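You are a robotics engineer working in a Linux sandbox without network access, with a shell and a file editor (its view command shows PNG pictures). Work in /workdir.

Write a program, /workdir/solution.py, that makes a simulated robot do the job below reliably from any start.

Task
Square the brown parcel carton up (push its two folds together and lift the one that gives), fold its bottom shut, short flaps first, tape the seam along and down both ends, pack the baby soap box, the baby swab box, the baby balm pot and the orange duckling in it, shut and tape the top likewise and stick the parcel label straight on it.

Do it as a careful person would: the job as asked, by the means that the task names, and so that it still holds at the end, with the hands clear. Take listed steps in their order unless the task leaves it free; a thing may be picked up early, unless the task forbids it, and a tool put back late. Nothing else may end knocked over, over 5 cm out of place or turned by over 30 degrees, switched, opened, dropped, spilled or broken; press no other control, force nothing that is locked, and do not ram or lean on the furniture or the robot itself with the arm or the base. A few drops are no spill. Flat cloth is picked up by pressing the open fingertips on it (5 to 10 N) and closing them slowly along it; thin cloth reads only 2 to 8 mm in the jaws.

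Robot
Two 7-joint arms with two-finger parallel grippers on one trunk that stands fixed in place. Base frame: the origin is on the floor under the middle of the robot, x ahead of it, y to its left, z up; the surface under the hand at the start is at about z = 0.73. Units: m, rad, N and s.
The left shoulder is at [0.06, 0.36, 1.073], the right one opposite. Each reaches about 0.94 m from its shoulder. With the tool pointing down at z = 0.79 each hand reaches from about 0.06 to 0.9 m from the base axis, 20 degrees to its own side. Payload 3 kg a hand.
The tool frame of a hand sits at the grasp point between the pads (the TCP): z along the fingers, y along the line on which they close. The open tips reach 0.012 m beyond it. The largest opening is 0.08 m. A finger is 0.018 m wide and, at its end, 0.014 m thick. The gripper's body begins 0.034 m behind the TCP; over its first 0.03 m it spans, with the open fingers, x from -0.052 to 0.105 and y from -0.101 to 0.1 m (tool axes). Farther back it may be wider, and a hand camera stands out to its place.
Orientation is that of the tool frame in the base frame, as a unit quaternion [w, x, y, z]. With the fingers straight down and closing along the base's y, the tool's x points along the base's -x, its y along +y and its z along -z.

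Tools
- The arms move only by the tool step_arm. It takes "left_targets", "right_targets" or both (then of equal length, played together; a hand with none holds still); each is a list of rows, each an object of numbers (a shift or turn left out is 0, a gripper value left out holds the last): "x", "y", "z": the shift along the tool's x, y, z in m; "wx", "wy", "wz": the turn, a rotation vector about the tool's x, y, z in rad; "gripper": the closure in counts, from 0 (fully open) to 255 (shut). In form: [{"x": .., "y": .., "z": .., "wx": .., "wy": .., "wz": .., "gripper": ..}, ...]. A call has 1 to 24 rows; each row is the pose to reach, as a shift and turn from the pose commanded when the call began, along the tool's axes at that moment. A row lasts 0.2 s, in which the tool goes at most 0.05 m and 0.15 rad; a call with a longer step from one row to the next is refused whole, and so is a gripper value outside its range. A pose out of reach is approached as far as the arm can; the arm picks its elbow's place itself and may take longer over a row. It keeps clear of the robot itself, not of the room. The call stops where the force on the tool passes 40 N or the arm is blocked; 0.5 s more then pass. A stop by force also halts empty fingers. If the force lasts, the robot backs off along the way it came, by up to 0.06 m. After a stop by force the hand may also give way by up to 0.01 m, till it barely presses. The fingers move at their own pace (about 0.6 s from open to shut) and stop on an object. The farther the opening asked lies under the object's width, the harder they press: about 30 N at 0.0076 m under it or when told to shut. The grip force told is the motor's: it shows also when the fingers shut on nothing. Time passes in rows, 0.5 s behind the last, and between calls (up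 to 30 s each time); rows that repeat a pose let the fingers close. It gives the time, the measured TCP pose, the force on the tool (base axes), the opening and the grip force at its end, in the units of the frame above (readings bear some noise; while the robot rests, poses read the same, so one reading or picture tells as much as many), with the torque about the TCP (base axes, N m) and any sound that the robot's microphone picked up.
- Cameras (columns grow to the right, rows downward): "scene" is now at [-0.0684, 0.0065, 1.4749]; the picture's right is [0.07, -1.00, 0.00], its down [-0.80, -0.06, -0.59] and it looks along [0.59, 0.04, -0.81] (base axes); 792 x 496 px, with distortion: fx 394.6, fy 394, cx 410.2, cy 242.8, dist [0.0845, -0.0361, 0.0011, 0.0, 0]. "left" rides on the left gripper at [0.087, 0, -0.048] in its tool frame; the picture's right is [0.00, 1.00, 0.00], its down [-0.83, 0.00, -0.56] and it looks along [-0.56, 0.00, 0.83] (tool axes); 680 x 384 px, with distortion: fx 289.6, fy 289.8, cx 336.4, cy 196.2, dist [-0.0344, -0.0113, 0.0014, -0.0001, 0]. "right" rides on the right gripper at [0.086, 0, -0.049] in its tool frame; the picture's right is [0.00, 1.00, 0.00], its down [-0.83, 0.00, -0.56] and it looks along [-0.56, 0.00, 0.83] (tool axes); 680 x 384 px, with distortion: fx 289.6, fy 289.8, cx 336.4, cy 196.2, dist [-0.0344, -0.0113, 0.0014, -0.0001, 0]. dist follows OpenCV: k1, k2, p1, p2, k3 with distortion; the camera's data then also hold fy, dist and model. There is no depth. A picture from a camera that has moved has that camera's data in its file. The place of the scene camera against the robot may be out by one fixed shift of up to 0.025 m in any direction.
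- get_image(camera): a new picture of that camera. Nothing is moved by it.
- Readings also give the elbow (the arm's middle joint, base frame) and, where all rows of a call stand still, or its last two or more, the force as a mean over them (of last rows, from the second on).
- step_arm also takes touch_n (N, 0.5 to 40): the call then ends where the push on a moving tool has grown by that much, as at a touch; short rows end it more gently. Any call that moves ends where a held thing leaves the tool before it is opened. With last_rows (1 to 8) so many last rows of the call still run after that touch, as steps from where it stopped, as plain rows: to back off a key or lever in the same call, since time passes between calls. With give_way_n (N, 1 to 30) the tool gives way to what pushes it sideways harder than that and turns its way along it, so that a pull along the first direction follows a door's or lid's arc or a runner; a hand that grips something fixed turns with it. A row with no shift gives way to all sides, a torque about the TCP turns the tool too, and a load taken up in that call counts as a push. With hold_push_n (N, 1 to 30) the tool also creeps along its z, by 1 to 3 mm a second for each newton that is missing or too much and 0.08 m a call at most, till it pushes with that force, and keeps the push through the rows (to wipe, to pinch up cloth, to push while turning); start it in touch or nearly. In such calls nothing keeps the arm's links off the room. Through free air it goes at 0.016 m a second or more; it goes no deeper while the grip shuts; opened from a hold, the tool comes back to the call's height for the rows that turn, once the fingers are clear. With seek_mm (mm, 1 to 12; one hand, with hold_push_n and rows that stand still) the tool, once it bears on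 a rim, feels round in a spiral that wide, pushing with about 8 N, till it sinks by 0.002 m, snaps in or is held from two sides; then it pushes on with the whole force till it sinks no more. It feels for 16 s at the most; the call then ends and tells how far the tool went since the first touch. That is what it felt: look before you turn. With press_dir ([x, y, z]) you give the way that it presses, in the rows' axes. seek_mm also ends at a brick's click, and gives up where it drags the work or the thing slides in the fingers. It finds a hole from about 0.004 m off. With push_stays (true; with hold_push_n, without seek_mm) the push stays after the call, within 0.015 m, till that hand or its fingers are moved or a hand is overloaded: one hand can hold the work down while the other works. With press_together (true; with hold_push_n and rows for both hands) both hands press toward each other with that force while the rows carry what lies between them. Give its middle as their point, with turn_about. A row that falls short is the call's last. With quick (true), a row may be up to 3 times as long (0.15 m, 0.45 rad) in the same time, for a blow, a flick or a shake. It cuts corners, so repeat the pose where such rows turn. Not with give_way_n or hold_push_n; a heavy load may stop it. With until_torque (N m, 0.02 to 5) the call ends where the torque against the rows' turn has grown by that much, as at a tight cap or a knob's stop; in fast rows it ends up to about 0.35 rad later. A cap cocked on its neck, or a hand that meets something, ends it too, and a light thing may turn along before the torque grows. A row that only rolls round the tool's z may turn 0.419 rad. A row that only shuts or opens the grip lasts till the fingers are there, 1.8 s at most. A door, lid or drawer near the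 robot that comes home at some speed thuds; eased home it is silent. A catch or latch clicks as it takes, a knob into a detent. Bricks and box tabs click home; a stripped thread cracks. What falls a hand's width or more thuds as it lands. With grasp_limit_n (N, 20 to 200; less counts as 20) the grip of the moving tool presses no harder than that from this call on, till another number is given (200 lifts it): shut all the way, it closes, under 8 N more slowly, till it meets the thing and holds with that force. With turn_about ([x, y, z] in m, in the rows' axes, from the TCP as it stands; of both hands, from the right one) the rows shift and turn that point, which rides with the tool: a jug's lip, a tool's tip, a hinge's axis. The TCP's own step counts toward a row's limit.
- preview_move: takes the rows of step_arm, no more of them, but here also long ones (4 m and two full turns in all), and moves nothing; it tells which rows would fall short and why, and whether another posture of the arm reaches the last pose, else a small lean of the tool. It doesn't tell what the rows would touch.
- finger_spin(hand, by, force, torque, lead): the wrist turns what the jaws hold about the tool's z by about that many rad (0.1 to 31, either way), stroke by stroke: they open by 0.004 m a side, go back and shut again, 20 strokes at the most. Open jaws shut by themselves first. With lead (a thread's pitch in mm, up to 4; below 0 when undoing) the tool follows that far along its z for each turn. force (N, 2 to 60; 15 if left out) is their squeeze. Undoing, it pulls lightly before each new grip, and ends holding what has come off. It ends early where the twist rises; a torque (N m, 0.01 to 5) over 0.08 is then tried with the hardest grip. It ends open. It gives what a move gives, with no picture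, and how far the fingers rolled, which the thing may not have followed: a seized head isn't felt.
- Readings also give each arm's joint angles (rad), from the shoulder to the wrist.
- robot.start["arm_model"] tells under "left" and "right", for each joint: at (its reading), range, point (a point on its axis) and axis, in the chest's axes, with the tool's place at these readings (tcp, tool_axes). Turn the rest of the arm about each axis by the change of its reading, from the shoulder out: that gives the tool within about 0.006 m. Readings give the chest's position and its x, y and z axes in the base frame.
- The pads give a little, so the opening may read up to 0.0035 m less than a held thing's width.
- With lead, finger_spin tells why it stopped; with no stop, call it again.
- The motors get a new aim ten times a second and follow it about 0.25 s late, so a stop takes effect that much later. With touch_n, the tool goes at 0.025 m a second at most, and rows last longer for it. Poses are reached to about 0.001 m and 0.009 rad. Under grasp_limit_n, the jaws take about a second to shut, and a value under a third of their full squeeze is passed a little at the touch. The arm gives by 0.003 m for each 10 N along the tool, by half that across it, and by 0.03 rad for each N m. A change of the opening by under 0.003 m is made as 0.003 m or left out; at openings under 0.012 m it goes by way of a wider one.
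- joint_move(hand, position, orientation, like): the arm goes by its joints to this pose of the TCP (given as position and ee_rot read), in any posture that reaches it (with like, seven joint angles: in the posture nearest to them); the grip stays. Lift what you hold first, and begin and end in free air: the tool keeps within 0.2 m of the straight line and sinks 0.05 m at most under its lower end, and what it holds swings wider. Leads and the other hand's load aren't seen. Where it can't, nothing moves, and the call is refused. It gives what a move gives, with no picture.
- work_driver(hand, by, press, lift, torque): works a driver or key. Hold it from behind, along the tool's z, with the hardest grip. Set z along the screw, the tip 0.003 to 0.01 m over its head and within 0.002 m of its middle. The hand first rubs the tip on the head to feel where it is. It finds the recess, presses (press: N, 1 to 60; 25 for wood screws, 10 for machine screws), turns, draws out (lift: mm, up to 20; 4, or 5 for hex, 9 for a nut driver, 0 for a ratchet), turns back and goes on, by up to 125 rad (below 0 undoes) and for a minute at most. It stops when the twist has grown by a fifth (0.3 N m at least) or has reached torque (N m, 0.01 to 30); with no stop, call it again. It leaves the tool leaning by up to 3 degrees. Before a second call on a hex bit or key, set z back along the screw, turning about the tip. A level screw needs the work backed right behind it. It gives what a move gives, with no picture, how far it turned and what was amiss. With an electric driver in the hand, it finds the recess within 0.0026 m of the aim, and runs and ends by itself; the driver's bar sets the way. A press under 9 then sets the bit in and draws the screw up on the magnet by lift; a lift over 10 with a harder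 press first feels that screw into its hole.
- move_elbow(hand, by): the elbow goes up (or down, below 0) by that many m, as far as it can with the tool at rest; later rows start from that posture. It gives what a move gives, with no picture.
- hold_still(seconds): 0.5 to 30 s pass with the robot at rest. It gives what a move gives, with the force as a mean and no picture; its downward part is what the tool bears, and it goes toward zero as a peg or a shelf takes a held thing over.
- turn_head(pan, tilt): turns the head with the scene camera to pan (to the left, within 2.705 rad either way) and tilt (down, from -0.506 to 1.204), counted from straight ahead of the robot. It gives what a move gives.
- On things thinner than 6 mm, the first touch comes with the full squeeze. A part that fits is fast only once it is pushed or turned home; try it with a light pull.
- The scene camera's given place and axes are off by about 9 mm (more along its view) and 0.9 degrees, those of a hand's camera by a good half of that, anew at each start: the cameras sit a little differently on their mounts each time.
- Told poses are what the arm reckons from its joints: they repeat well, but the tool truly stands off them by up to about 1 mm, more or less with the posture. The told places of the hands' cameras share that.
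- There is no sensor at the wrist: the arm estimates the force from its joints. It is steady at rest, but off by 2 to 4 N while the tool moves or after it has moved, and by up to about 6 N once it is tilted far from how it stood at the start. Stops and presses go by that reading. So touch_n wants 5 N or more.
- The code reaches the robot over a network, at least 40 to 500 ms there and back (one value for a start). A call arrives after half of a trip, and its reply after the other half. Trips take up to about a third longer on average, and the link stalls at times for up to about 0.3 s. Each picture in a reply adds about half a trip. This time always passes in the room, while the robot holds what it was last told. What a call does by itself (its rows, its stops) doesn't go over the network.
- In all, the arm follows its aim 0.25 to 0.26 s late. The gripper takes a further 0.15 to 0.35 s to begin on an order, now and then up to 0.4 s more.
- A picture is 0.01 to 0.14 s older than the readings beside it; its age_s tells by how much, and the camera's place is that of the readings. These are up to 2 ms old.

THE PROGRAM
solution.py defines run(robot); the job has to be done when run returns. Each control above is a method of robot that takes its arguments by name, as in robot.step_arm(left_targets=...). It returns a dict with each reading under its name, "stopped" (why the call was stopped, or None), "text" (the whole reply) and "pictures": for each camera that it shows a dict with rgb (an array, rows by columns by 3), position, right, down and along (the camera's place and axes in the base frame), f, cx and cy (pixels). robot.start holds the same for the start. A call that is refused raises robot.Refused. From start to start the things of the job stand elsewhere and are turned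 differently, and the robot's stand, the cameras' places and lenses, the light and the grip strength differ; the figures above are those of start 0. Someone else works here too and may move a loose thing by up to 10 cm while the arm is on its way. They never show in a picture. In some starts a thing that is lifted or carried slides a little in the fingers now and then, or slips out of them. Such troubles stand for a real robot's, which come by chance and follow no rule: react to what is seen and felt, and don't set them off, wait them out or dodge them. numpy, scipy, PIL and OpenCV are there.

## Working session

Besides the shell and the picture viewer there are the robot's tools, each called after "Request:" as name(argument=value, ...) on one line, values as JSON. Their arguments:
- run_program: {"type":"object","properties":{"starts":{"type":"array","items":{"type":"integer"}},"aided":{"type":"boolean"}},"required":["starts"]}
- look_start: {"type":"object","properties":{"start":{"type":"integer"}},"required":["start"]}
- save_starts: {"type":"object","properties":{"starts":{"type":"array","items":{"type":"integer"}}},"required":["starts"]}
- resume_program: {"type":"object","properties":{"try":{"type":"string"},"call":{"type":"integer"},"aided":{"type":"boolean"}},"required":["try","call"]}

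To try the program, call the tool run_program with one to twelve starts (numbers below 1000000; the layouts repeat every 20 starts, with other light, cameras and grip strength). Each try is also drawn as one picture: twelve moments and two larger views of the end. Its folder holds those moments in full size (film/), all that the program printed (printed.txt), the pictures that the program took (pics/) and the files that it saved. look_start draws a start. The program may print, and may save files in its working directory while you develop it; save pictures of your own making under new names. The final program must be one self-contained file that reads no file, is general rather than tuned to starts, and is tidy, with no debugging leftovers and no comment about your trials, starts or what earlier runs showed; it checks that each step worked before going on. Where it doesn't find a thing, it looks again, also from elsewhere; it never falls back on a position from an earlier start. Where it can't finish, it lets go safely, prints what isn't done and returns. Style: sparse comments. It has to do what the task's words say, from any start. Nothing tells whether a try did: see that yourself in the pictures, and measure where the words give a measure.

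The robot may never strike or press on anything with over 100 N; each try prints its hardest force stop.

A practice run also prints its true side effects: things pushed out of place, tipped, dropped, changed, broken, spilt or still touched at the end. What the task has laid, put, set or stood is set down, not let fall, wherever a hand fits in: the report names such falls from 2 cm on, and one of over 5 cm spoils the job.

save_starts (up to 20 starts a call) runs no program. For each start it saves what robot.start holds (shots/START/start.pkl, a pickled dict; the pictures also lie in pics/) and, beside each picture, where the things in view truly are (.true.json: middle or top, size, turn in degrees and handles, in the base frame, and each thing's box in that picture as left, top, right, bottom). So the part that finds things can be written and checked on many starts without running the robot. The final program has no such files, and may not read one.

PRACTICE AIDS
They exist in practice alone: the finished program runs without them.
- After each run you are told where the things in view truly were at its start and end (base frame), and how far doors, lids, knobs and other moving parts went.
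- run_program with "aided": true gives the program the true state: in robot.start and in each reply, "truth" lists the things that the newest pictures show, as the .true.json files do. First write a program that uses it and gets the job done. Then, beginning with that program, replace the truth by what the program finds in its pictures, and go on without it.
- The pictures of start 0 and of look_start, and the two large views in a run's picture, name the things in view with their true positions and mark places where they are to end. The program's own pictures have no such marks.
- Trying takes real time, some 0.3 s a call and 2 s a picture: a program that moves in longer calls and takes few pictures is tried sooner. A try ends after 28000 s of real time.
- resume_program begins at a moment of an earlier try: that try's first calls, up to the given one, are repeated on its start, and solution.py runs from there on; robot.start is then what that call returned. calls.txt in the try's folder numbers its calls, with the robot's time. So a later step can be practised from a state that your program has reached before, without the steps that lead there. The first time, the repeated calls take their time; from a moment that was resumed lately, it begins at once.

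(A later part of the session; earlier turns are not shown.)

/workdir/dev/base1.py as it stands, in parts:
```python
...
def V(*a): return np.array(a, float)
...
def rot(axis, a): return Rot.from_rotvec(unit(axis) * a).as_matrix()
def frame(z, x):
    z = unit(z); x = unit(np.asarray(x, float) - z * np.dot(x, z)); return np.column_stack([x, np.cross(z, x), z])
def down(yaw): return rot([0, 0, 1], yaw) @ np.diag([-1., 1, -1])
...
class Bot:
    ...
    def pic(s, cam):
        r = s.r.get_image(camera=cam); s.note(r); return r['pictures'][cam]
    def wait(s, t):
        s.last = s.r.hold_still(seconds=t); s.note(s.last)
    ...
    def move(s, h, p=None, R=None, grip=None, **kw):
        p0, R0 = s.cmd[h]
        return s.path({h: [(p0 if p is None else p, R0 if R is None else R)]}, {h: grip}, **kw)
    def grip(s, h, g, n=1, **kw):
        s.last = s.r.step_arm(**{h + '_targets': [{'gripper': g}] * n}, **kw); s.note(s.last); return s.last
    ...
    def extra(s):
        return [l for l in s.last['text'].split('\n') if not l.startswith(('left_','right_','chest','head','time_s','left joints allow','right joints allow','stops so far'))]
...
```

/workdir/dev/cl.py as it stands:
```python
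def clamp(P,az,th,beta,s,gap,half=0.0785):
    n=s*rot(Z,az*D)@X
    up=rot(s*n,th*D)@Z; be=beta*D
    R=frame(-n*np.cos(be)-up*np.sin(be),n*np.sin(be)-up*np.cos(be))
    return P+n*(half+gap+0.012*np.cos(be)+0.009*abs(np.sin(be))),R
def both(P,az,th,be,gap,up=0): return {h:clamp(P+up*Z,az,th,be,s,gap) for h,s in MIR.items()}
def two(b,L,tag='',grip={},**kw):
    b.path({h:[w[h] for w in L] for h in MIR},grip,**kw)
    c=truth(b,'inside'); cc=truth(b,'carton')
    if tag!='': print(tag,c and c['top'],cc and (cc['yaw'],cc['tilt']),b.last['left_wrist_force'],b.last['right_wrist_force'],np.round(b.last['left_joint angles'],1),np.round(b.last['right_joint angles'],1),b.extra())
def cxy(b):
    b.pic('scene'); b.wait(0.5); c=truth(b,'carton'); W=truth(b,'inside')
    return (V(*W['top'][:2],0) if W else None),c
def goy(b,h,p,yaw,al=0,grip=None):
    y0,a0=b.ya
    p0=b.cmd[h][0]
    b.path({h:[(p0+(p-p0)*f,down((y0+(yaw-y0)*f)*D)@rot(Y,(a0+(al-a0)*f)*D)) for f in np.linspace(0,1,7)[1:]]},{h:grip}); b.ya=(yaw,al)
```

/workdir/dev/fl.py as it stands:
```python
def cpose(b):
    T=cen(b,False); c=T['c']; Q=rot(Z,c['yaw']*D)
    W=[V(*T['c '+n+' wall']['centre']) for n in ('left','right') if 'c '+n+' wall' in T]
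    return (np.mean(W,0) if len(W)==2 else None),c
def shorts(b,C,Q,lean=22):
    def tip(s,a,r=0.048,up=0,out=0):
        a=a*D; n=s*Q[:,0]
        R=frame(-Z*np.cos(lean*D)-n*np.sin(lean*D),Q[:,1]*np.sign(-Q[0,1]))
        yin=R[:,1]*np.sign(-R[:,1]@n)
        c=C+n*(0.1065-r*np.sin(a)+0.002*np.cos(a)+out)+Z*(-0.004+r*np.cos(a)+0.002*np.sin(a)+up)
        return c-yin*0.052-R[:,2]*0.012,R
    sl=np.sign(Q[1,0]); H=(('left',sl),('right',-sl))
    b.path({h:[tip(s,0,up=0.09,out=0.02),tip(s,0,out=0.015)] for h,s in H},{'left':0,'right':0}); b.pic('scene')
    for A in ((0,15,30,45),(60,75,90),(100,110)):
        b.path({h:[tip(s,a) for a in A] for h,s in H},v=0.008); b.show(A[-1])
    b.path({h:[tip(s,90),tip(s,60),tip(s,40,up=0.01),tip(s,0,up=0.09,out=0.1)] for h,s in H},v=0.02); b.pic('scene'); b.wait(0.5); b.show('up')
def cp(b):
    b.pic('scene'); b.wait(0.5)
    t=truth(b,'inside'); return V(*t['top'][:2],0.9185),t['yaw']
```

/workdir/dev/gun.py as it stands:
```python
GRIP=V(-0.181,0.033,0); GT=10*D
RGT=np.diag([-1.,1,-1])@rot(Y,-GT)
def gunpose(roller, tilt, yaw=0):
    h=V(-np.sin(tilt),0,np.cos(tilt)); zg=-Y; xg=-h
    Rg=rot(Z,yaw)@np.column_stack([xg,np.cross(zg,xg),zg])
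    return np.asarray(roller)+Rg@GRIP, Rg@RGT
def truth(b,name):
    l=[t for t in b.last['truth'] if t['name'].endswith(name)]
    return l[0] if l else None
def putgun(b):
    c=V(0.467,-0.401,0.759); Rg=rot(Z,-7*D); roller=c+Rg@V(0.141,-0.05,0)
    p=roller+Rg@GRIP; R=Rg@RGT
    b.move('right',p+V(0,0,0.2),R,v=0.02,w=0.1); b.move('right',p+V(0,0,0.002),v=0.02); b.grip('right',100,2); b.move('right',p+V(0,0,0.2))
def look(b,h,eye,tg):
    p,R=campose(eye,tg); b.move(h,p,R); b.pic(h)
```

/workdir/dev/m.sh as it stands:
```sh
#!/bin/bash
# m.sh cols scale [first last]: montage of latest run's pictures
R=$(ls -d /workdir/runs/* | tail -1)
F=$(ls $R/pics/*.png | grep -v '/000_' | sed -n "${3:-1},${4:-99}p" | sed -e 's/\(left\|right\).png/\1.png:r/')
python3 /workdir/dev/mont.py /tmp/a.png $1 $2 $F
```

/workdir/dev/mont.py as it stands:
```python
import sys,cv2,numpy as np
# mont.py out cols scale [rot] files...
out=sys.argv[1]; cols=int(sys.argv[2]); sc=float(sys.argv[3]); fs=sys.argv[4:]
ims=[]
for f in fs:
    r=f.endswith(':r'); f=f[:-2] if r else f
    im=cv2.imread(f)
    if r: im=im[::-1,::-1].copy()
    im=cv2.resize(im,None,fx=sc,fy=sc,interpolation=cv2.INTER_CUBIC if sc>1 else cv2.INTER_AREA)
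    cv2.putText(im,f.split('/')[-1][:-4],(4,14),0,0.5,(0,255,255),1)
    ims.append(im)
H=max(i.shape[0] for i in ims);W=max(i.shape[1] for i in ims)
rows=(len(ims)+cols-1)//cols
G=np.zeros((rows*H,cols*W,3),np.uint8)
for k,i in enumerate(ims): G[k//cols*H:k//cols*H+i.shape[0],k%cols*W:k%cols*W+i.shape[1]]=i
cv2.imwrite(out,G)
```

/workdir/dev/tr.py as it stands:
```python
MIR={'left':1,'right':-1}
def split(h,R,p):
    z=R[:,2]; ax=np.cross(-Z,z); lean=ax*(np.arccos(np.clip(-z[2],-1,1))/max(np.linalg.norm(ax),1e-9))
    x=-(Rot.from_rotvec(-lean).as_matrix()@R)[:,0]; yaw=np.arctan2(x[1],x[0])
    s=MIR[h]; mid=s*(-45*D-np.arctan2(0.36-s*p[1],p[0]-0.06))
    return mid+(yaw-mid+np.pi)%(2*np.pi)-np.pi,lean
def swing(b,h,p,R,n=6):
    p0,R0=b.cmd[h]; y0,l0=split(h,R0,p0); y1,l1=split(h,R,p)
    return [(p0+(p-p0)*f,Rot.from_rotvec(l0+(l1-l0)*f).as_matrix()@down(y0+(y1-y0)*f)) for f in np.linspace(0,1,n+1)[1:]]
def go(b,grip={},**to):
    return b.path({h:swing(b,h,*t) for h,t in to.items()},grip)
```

```bash
cd /workdir; head -24 $(ls -d runs/* | tail -1)/printed.txt | cut -c1-220; bash dev/m.sh 4 0.65 2 17
```

```text
82 t=416 babof=90.1 batf=-79.5 fbof=90.1 ftf=-81.0 ltf=-1.3 lw=87.7 rw=87.7 ([0.48, 0.017, 0.787], 0.0, 90) L [0.2, -1.9, 2.2] R [1.7, 2.1, 9.2]
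rest t=420 babof=90.1 batf=-38.9 fbof=90.1 ftf=-39.8 ltf=-1.3 lw=87.7 rtf=0.8 rw=87.7 ([0.48, 0.017, 0.787], 0.0, 90) L [0.3, -0.1, -4.7] R [1.4, -0.6, 2.5]
soap box -175.0 0.0518 16.5 [-0.272, 0.312, 0.216, 2.639, -2.705, 0.168, -0.435]
0.88 t=444 babof=90.1 batf=-38.9 fbof=90.1 ftf=-39.8 lbof=89.8 ltf=-1.3 lw=87.7 rw=87.7 ([0.48, 0.017, 0.787], 0.0, 90) L [-0.7, -1.3, -3.2] R [1.0, -0.8, 1.2]
0.85 t=446 babof=90.1 batf=-38.8 fbof=90.1 ftf=-39.7 lbof=89.8 ltf=-1.3 lw=87.7 rw=87.7 ([0.479, 0.021, 0.787], 0.0, 90) L [0.0, -3.1, 1.1] R [1.0, -0.9, 1.2]
0.82 t=447 babof=90.1 fbof=90.1 ftf=-39.6 lbof=89.8 ltf=-1.3 lw=87.7 rbof=89.8 rw=87.7 ([0.479, 0.024, 0.787], 0.0, 90) L [-0.3, -2.6, -1.6] R [1.0, -0.8, 1.2]
0.8 t=448 babof=90.1 fbof=90.1 ftf=-39.6 lbof=89.8 ltf=-1.3 lw=87.7 rbof=89.8 rw=87.7 ([0.478, 0.024, 0.787], 0.0, 90) L [-0.1, -2.1, -2.3] R [1.0, -0.9, 1.2]
0.769 t=450 babof=90.1 fbof=90.1 ftf=-39.6 lbof=89.8 lw=87.7 rbof=89.8 rw=87.7 ([0.479, 0.021, 0.787], 0.0, 90) L [-1.2, -0.7, 9.9] R [1.4, -0.6, 1.0]
[0.977, 0.759, -0.15, 1.747, -0.269, 1.056, -0.545] {'name': 'baby soap box', 'centre': [0.482, -0.024, 0.762], 'size': [0.08, 0.052, 0.032], 'yaw': 90.0, 'tilt': 20, 'foot_top_z': [0.733, 0.791]}
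{'name': 'baby soap box', 'centre': [0.481, -0.023, 0.761], 'size': [0.08, 0.052, 0.032], 'yaw': 90.0, 'tilt': 19, 'foot_top_z': [0.733, 0.789]}
swab box -75.0 0.0726 16.2 [0.646, 0.466, -0.353, 2.347, -0.258, 0.56, -0.766]
0.88 t=476 babof=90.1 batf=-38.6 ftf=-39.6 ltf=-1.4 lw=87.7 rbof=89.8 rw=87.7 ([0.479, 0.021, 0.787], 0.0, 90) L [1.4, -0.2, -3.2] R [1.1, -0.9, 0.9]
0.85 t=478 babof=90.1 batf=-38.6 fbof=90.1 ftf=-39.6 ltf=-1.4 lw=87.7 rbof=89.8 rw=87.7 ([0.478, 0.013, 0.787], -1.0, 90) L [2.3, -0.2, -5.2] R [1.0, -0.9, 1.0]
0.82 t=479 babof=90.1 batf=-38.6 fbof=90.1 lbof=89.8 ltf=-1.4 lw=87.7 rbof=89.8 rw=87.7 ([0.478, 0.013, 0.787], 0.0, 90) L [1.6, -0.8, -4.9] R [0.9, -0.9, 1.0]
0.8 t=480 babof=90.1 batf=-38.6 fbof=90.1 lbof=89.8 ltf=-1.4 lw=87.7 rbof=89.8 rw=87.7 ([0.478, 0.013, 0.787], 0.0, 90) L [-0.7, -0.5, -0.9] R [1.0, -0.9, 1.2]
0.779 t=482 babof=90.1 batf=-38.6 fbof=90.1 lbof=89.8 ltf=-1.4 lw=87.7 rbof=89.8 rw=87.7 ([0.478, 0.013, 0.787], 0.0, 90) L [-0.6, -0.4, -0.3] R [1.2, -1.0, 1.1]
[0.908, 0.649, -0.073, 2.002, 1.365, 0.389, 1.154] {'name': 'baby swab box', 'centre': [0.48, -0.108, 0.767], 'size': [0.074, 0.048, 0.042], 'yaw': 180.0, 'tilt': 28, 'foot_top_z': [0.737, 0.797]}
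{'name': 'baby swab box', 'centre': [0.48, -0.115, 0.758], 'size': [0.074, 0.048, 0.042], 'yaw': 179.0, 'tilt': 0, 'foot_top_z': [0.737, 0.779]}
balm pot -135 0.0499 15.8 [0.693, 0.3, -0.445, 2.677, -1.463, 0.178, -0.641]
0.88 t=512 batf=-38.6 fbof=90.1 ftf=-39.6 lbof=89.8 ltf=-1.4 lw=87.7 rbof=89.8 rw=87.7 ([0.478, 0.013, 0.787], 0.0, 90) L [1.0, -2.0, -2.0] R [1.9, -1.2, 1.0]
0.85 t=514 batf=-38.6 fbof=90.1 ftf=-39.6 lbof=89.8 ltf=-1.4 lw=87.7 rbof=89.8 rw=87.7 ([0.478, 0.013, 0.787], 0.0, 90) L [-1.8, -0.6, -1.6] R [1.9, -1.2, 0.9]
0.82 t=515 babof=90.1 fbof=90.1 ftf=-39.6 lbof=89.8 ltf=-1.4 lw=87.7 rbof=89.8 rw=87.7 ([0.478, 0.013, 0.787], 0.0, 90) L [-0.4, -2.7, 1.9] R [1.9, -1.2, 0.9]
0.809 t=516 babof=90.1 fbof=90.1 ftf=-39.6 lbof=89.8 ltf=-1.4 lw=87.7 rbof=89.8 rw=87.7 ([0.478, 0.015, 0.787], -1.0, 90) L [-2.4, -3.9, 14.2] R [2.0, -1.3, 0.7]
[0.955, 0.651, -0.127, 1.803, -0.281, 1.077, -0.555] {'name': 'baby balm pot', 'centre': [0.481, -0.028, 0.799], 'size': [0.051, 0.051, 0.04], 'yaw': -33.0, 'tilt': 18, 'foot_top_z': [0.769, 0.829]}
```

View /tmp/a.png

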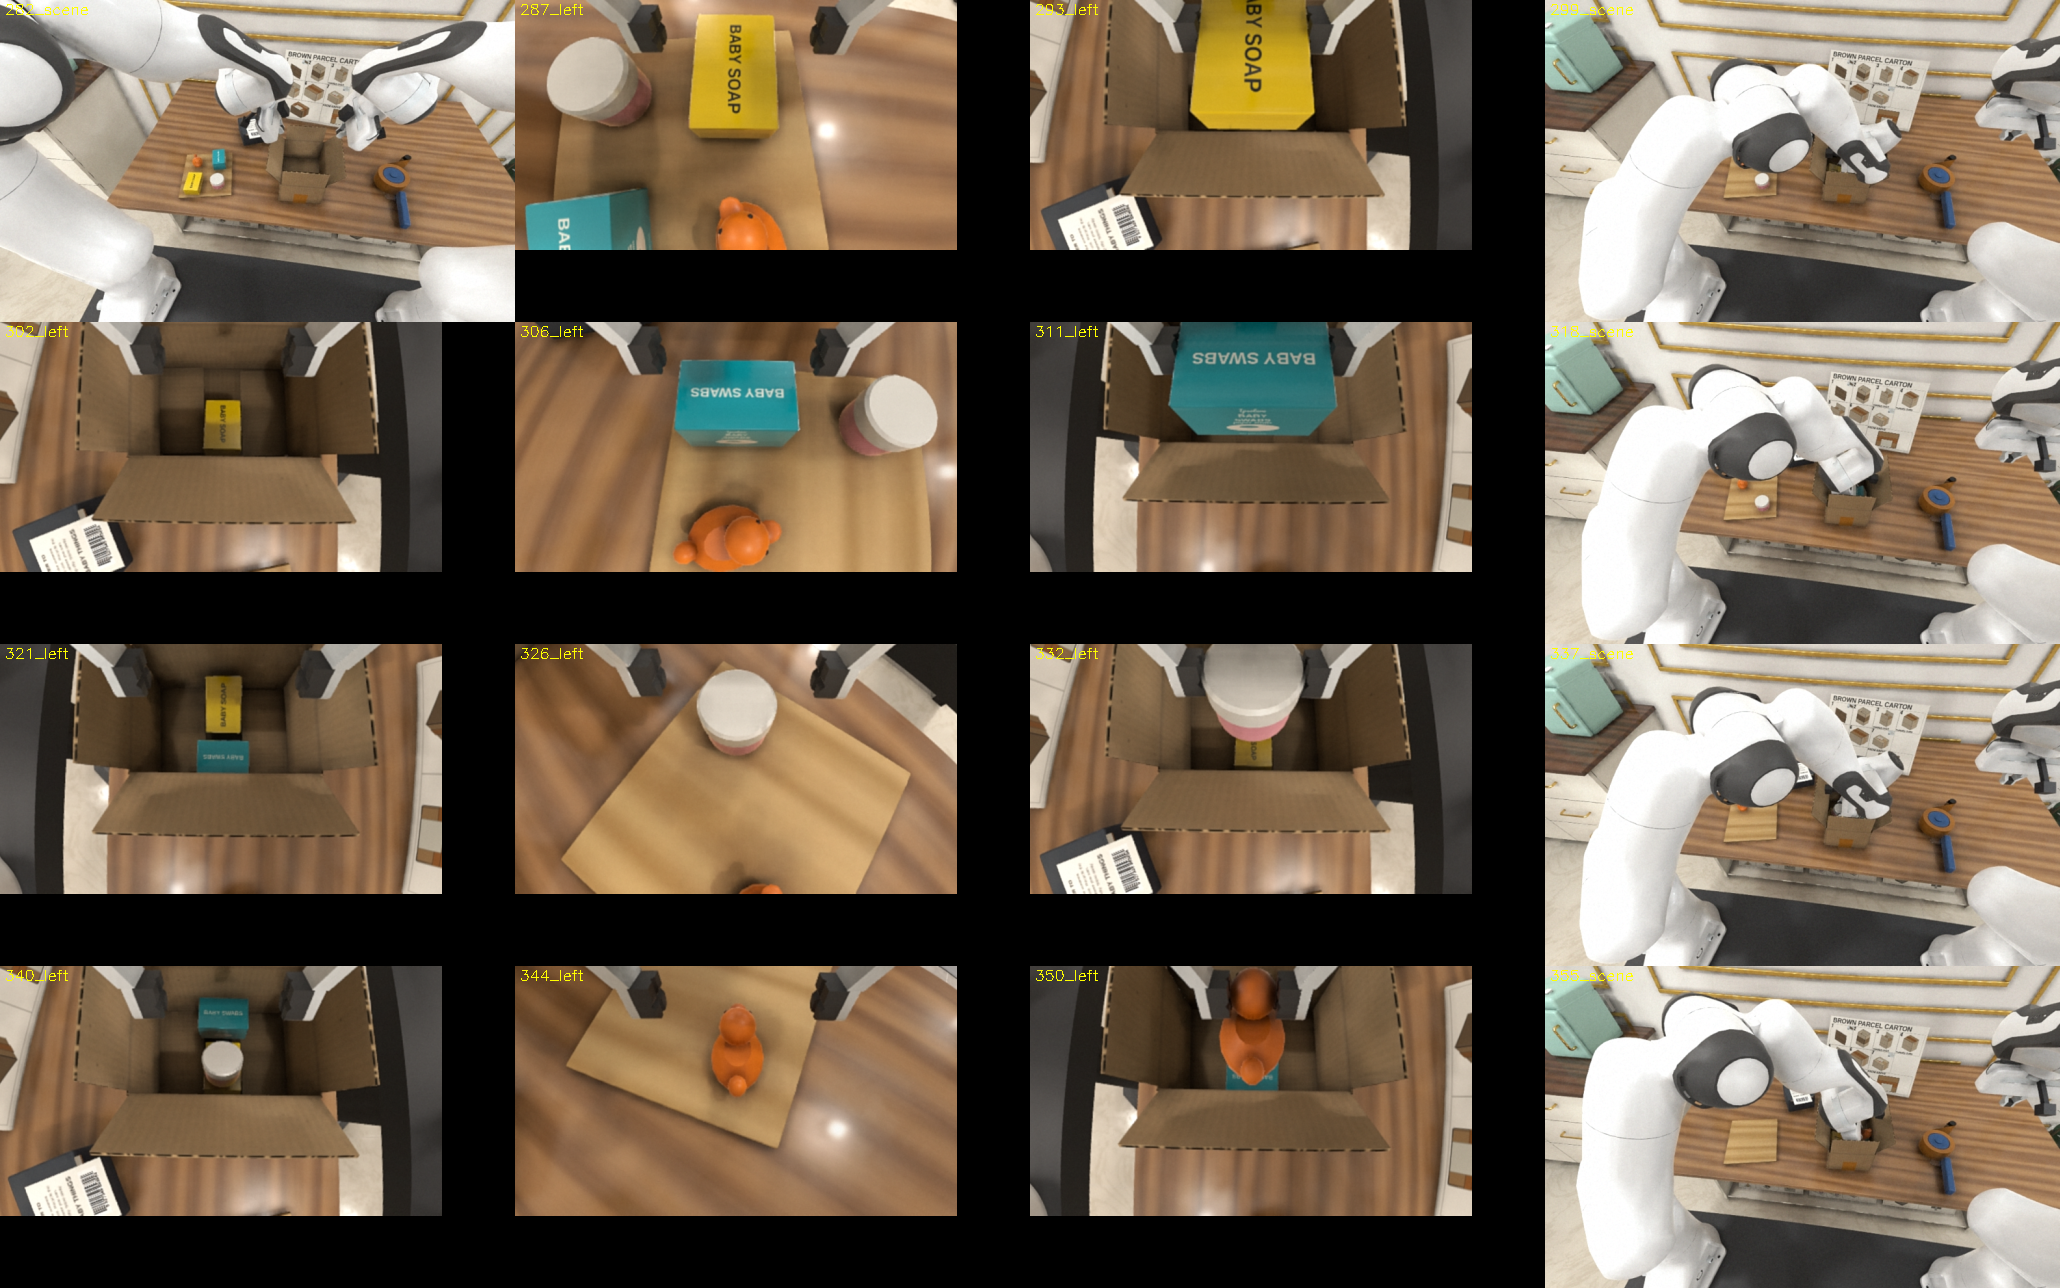

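```bash
cd /workdir; cat > dev/e34.py <<'EOF'
def run(robot):
    b = Bot(robot); b.pic('scene'); b.wait(0.5)
    t=truth(b,'label'); print(t); az=t['yaw']+90; u=rot(Z,az*D)@X; c=V(*t['centre']); end=c-0.057*u
    def LR(g,u=u): 
        z=u*np.cos(g*D)-Z*np.sin(g*D); return frame(z,np.cross(Z,u))
    go(b,{'left':0},left=(c+V(-0.05,0,0.12),down((az)*D))); b.pic('left')
    def view():
        go(b,right=(b.cmd['left'][0]+V(0.03,-0.3,0.02),frame(V(0,np.cos(35*D),-np.sin(35*D)),-Z))); b.pic('right')
    R=LR(45); p=end+0.012*u
    go(b,{'left':130},left=(p-0.04*u+0.08*Z,R)); b.move('left',p-0.045*u); b.pic('left')
    b.move('left',p,v=0.01); b.pic('left'); b.pic('scene')
    b.grip('left',255,2); print(b.last['left_opening'],b.last['left_grip_force'],b.last['left_joint angles']); b.pic('left')
    for k in (0.01,0.03,0.06,0.09,0.12):
        b.move('left',p-k*u*0.7+k*Z*0.7,v=0.006); print(k,b.last['left_wrist_force'],b.extra(),truth(b,'label')); b.pic('left')
    b.move('left',V(0.55,0.2,1.05)); view(); b.pic('scene'); b.wait(0.5); print(truth(b,'label'))
EOF
cat dev/base1.py dev/sq.py dev/fl.py dev/gun.py dev/tr.py dev/cl.py dev/e34.py > solution.py
```

```text
(no output)
```

Request:
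resume_program(try="045_start19", call=189, aided=true)

```text
start 19: the program ran to its end; ended at 375 s after 27 calls; force stops 0; side effects: pc label is still touched; picture: runs/056_start19/film.png
truly, at the start (base frame, m): brown parcel carton middle [0.496, -0.112, 0.732], turned 0.0 degrees; baby soap box middle [0.394, 0.339, 0.754], turned 5.0 degrees; brown parcel carton inside top [0.496, -0.162, 0.808], turned 0.0 degrees; baby swab box middle [0.516, 0.272, 0.759], turned 15.0 degrees; baby balm pot middle [0.411, 0.252, 0.758], turned -79.0 degrees; orange duckling middle [0.5, 0.359, 0.761], turned -149.0 degrees; parcel label middle [0.673, 0.147, 0.805], turned -67.0 degrees; brown parcel carton left bottom flap middle [0.466, -0.202, 0.738], turned to 0.0 degrees (shut 90.0, open 0.0); brown parcel carton left wall middle [0.465, -0.112, 0.738], turned to 2.0 degrees (shut 90.0, open 0.0); brown parcel carton front bottom flap middle [0.496, -0.206, 0.732], turned to 0.0 degrees (shut 90.0, open 0.0); brown parcel carton back bottom flap middle [0.646, -0.206, 0.741], turned to 0.0 degrees (shut 90.0, open 0.0); brown parcel carton back wall middle [0.645, -0.112, 0.741], turned to 178.0 degrees (shut 90.0, open 0.0); brown parcel carton left top flap middle [0.465, -0.022, 0.738], turned to 0.0 degrees (shut 90.0, open 0.0); gift board middle [0.457, 0.307, 0.734], turned -79.0 degrees; brown parcel carton front top flap middle [0.495, -0.018, 0.732], turned to 0.0 degrees (shut 90.0, open 0.0); blue tape gun middle [0.467, -0.401, 0.759], turned -7.0 degrees
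truly, at the end (base frame, m): brown parcel carton middle [0.43, -0.06, 0.861], turned -144.0 degrees; baby soap box middle [0.394, 0.339, 0.754], turned 5.0 degrees; brown parcel carton inside top [0.475, -0.122, 0.911], turned -144.0 degrees; baby swab box middle [0.516, 0.272, 0.759], turned 15.0 degrees; baby balm pot middle [0.411, 0.252, 0.758], turned -79.0 degrees; orange duckling middle [0.5, 0.359, 0.761], turned -149.0 degrees; parcel label middle [0.573, 0.209, 1.014], turned -67.0 degrees; brown parcel carton left bottom flap middle [0.527, -0.082, 0.913], turned to 89.9 degrees (shut 90.0, open 0.0); brown parcel carton back bottom flap middle [0.493, -0.156, 0.917], turned to 90.2 degrees (shut 90.0, open 0.0); brown parcel carton front bottom flap middle [0.452, -0.091, 0.917], turned to 90.2 degrees (shut 90.0, open 0.0); brown parcel carton left wall middle [0.559, -0.06, 0.861], turned to 87.7 degrees (shut 90.0, open 0.0); brown parcel carton right bottom flap middle [0.418, -0.165, 0.913], turned to 89.9 degrees (shut 90.0, open 0.0); brown parcel carton right wall middle [0.387, -0.187, 0.861], turned to 87.7 degrees (shut 90.0, open 0.0); brown parcel carton left top flap middle [0.56, -0.06, 0.772], turned to -1.3 degrees (shut 90.0, open 0.0); label feeder middle [0.692, 0.156, 0.767], turned -67.0 degrees; brown parcel carton front top flap middle [0.43, -0.06, 0.768], turned to 0.6 degrees (shut 90.0, open 0.0)
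truly, parts that move: brown parcel carton left bottom flap turns from 90 (shut) to 0 (open) degrees: 0 at the start, 0 to 89.9 on the way, 89.9 at the end; brown parcel carton left wall turns from 90 (shut) to 0 (open) degrees: 2 at the start, 2 to 87.7 on the way, 87.7 at the end; brown parcel carton front bottom flap turns from 90 (shut) to 0 (open) degrees: 0 at the start, 0 to 90.2 on the way, 90.2 at the end; brown parcel carton back bottom flap turns from 90 (shut) to 0 (open) degrees: 0 at the start, 0 to 90.2 on the way, 90.2 at the end; brown parcel carton back wall turns from 90 (shut) to 0 (open) degrees: 178 at the start, 92.3 to 178 on the way, 92.3 at the end; brown parcel carton left top flap turns from 90 (shut) to 0 (open) degrees: 0 at the start, -1.3 to 0 on the way, -1.3 at the end; brown parcel carton front top flap turns from 90 (shut) to 0 (open) degrees: 0 at the start, 0 to 0.6 on the way, 0.6 at the end; brown parcel carton right bottom flap turns from 90 (shut) to 0 (open) degrees: 89.9 at the start, 89.9 to 89.9 on the way, 89.9 at the end
{'name': 'parcel label', 'centre': [0.673, 0.147, 0.805], 'size': [0.076, 0.114, 0.0], 'yaw': -67.0, 'tilt': 0, 'foot_top_z': [0.804, 0.806]}
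0.007 27.2 [1.065, 0.709, -0.691, 2.049, -1.438, 0.241, 0.824]
0.01 [13.0, 2.0, 9.4] [] {'name': 'parcel label', 'centre': [0.671, 0.147, 0.813], 'size': [0.076, 0.114, 0.0], 'yaw': -67.0, 'tilt': 0, 'foot_top_z': [0.805, 0.821]}
0.03 [-1.3, -2.2, -2.3] [] {'name': 'parcel label', 'centre': [0.651, 0.139, 0.819], 'size': [0.076, 0.114, 0.0], 'yaw': -67.0, 'tilt': 2, 'foot_top_z': [0.805, 0.834]}
0.06 [0.5, -1.0, -2.8] [] {'name': 'parcel label', 'centre': [0.63, 0.129, 0.83], 'size': [0.076, 0.114, 0.0], 'yaw': -67.0, 'tilt': 26, 'foot_top_z': [0.805, 0.856]}
0.09 [0.0, -1.5, -2.0] [] {'name': 'parcel label', 'centre': [0.606, 0.119, 0.841], 'size': [0.076, 0.114, 0.0], 'yaw': -67.0, 'tilt': 39, 'foot_top_z': [0.805, 0.877]}
0.12 [-0.3, -3.8, -1.8] [] {'name': 'parcel label', 'centre': [0.578, 0.106, 0.853], 'size': [0.076, 0.114, 0.0], 'yaw': -67.0, 'tilt': 55, 'foot_top_z': [0.808, 0.898]}
{'name': 'parcel label', 'centre': [0.573, 0.209, 1.014], 'size': [0.076, 0.114, 0.0], 'yaw': -67.0, 'tilt': 55, 'foot_top_z': [0.969, 1.06]}
```

```bash
cd /workdir; bash dev/m.sh 4 0.7 2 17
```

```text
(no output)
```

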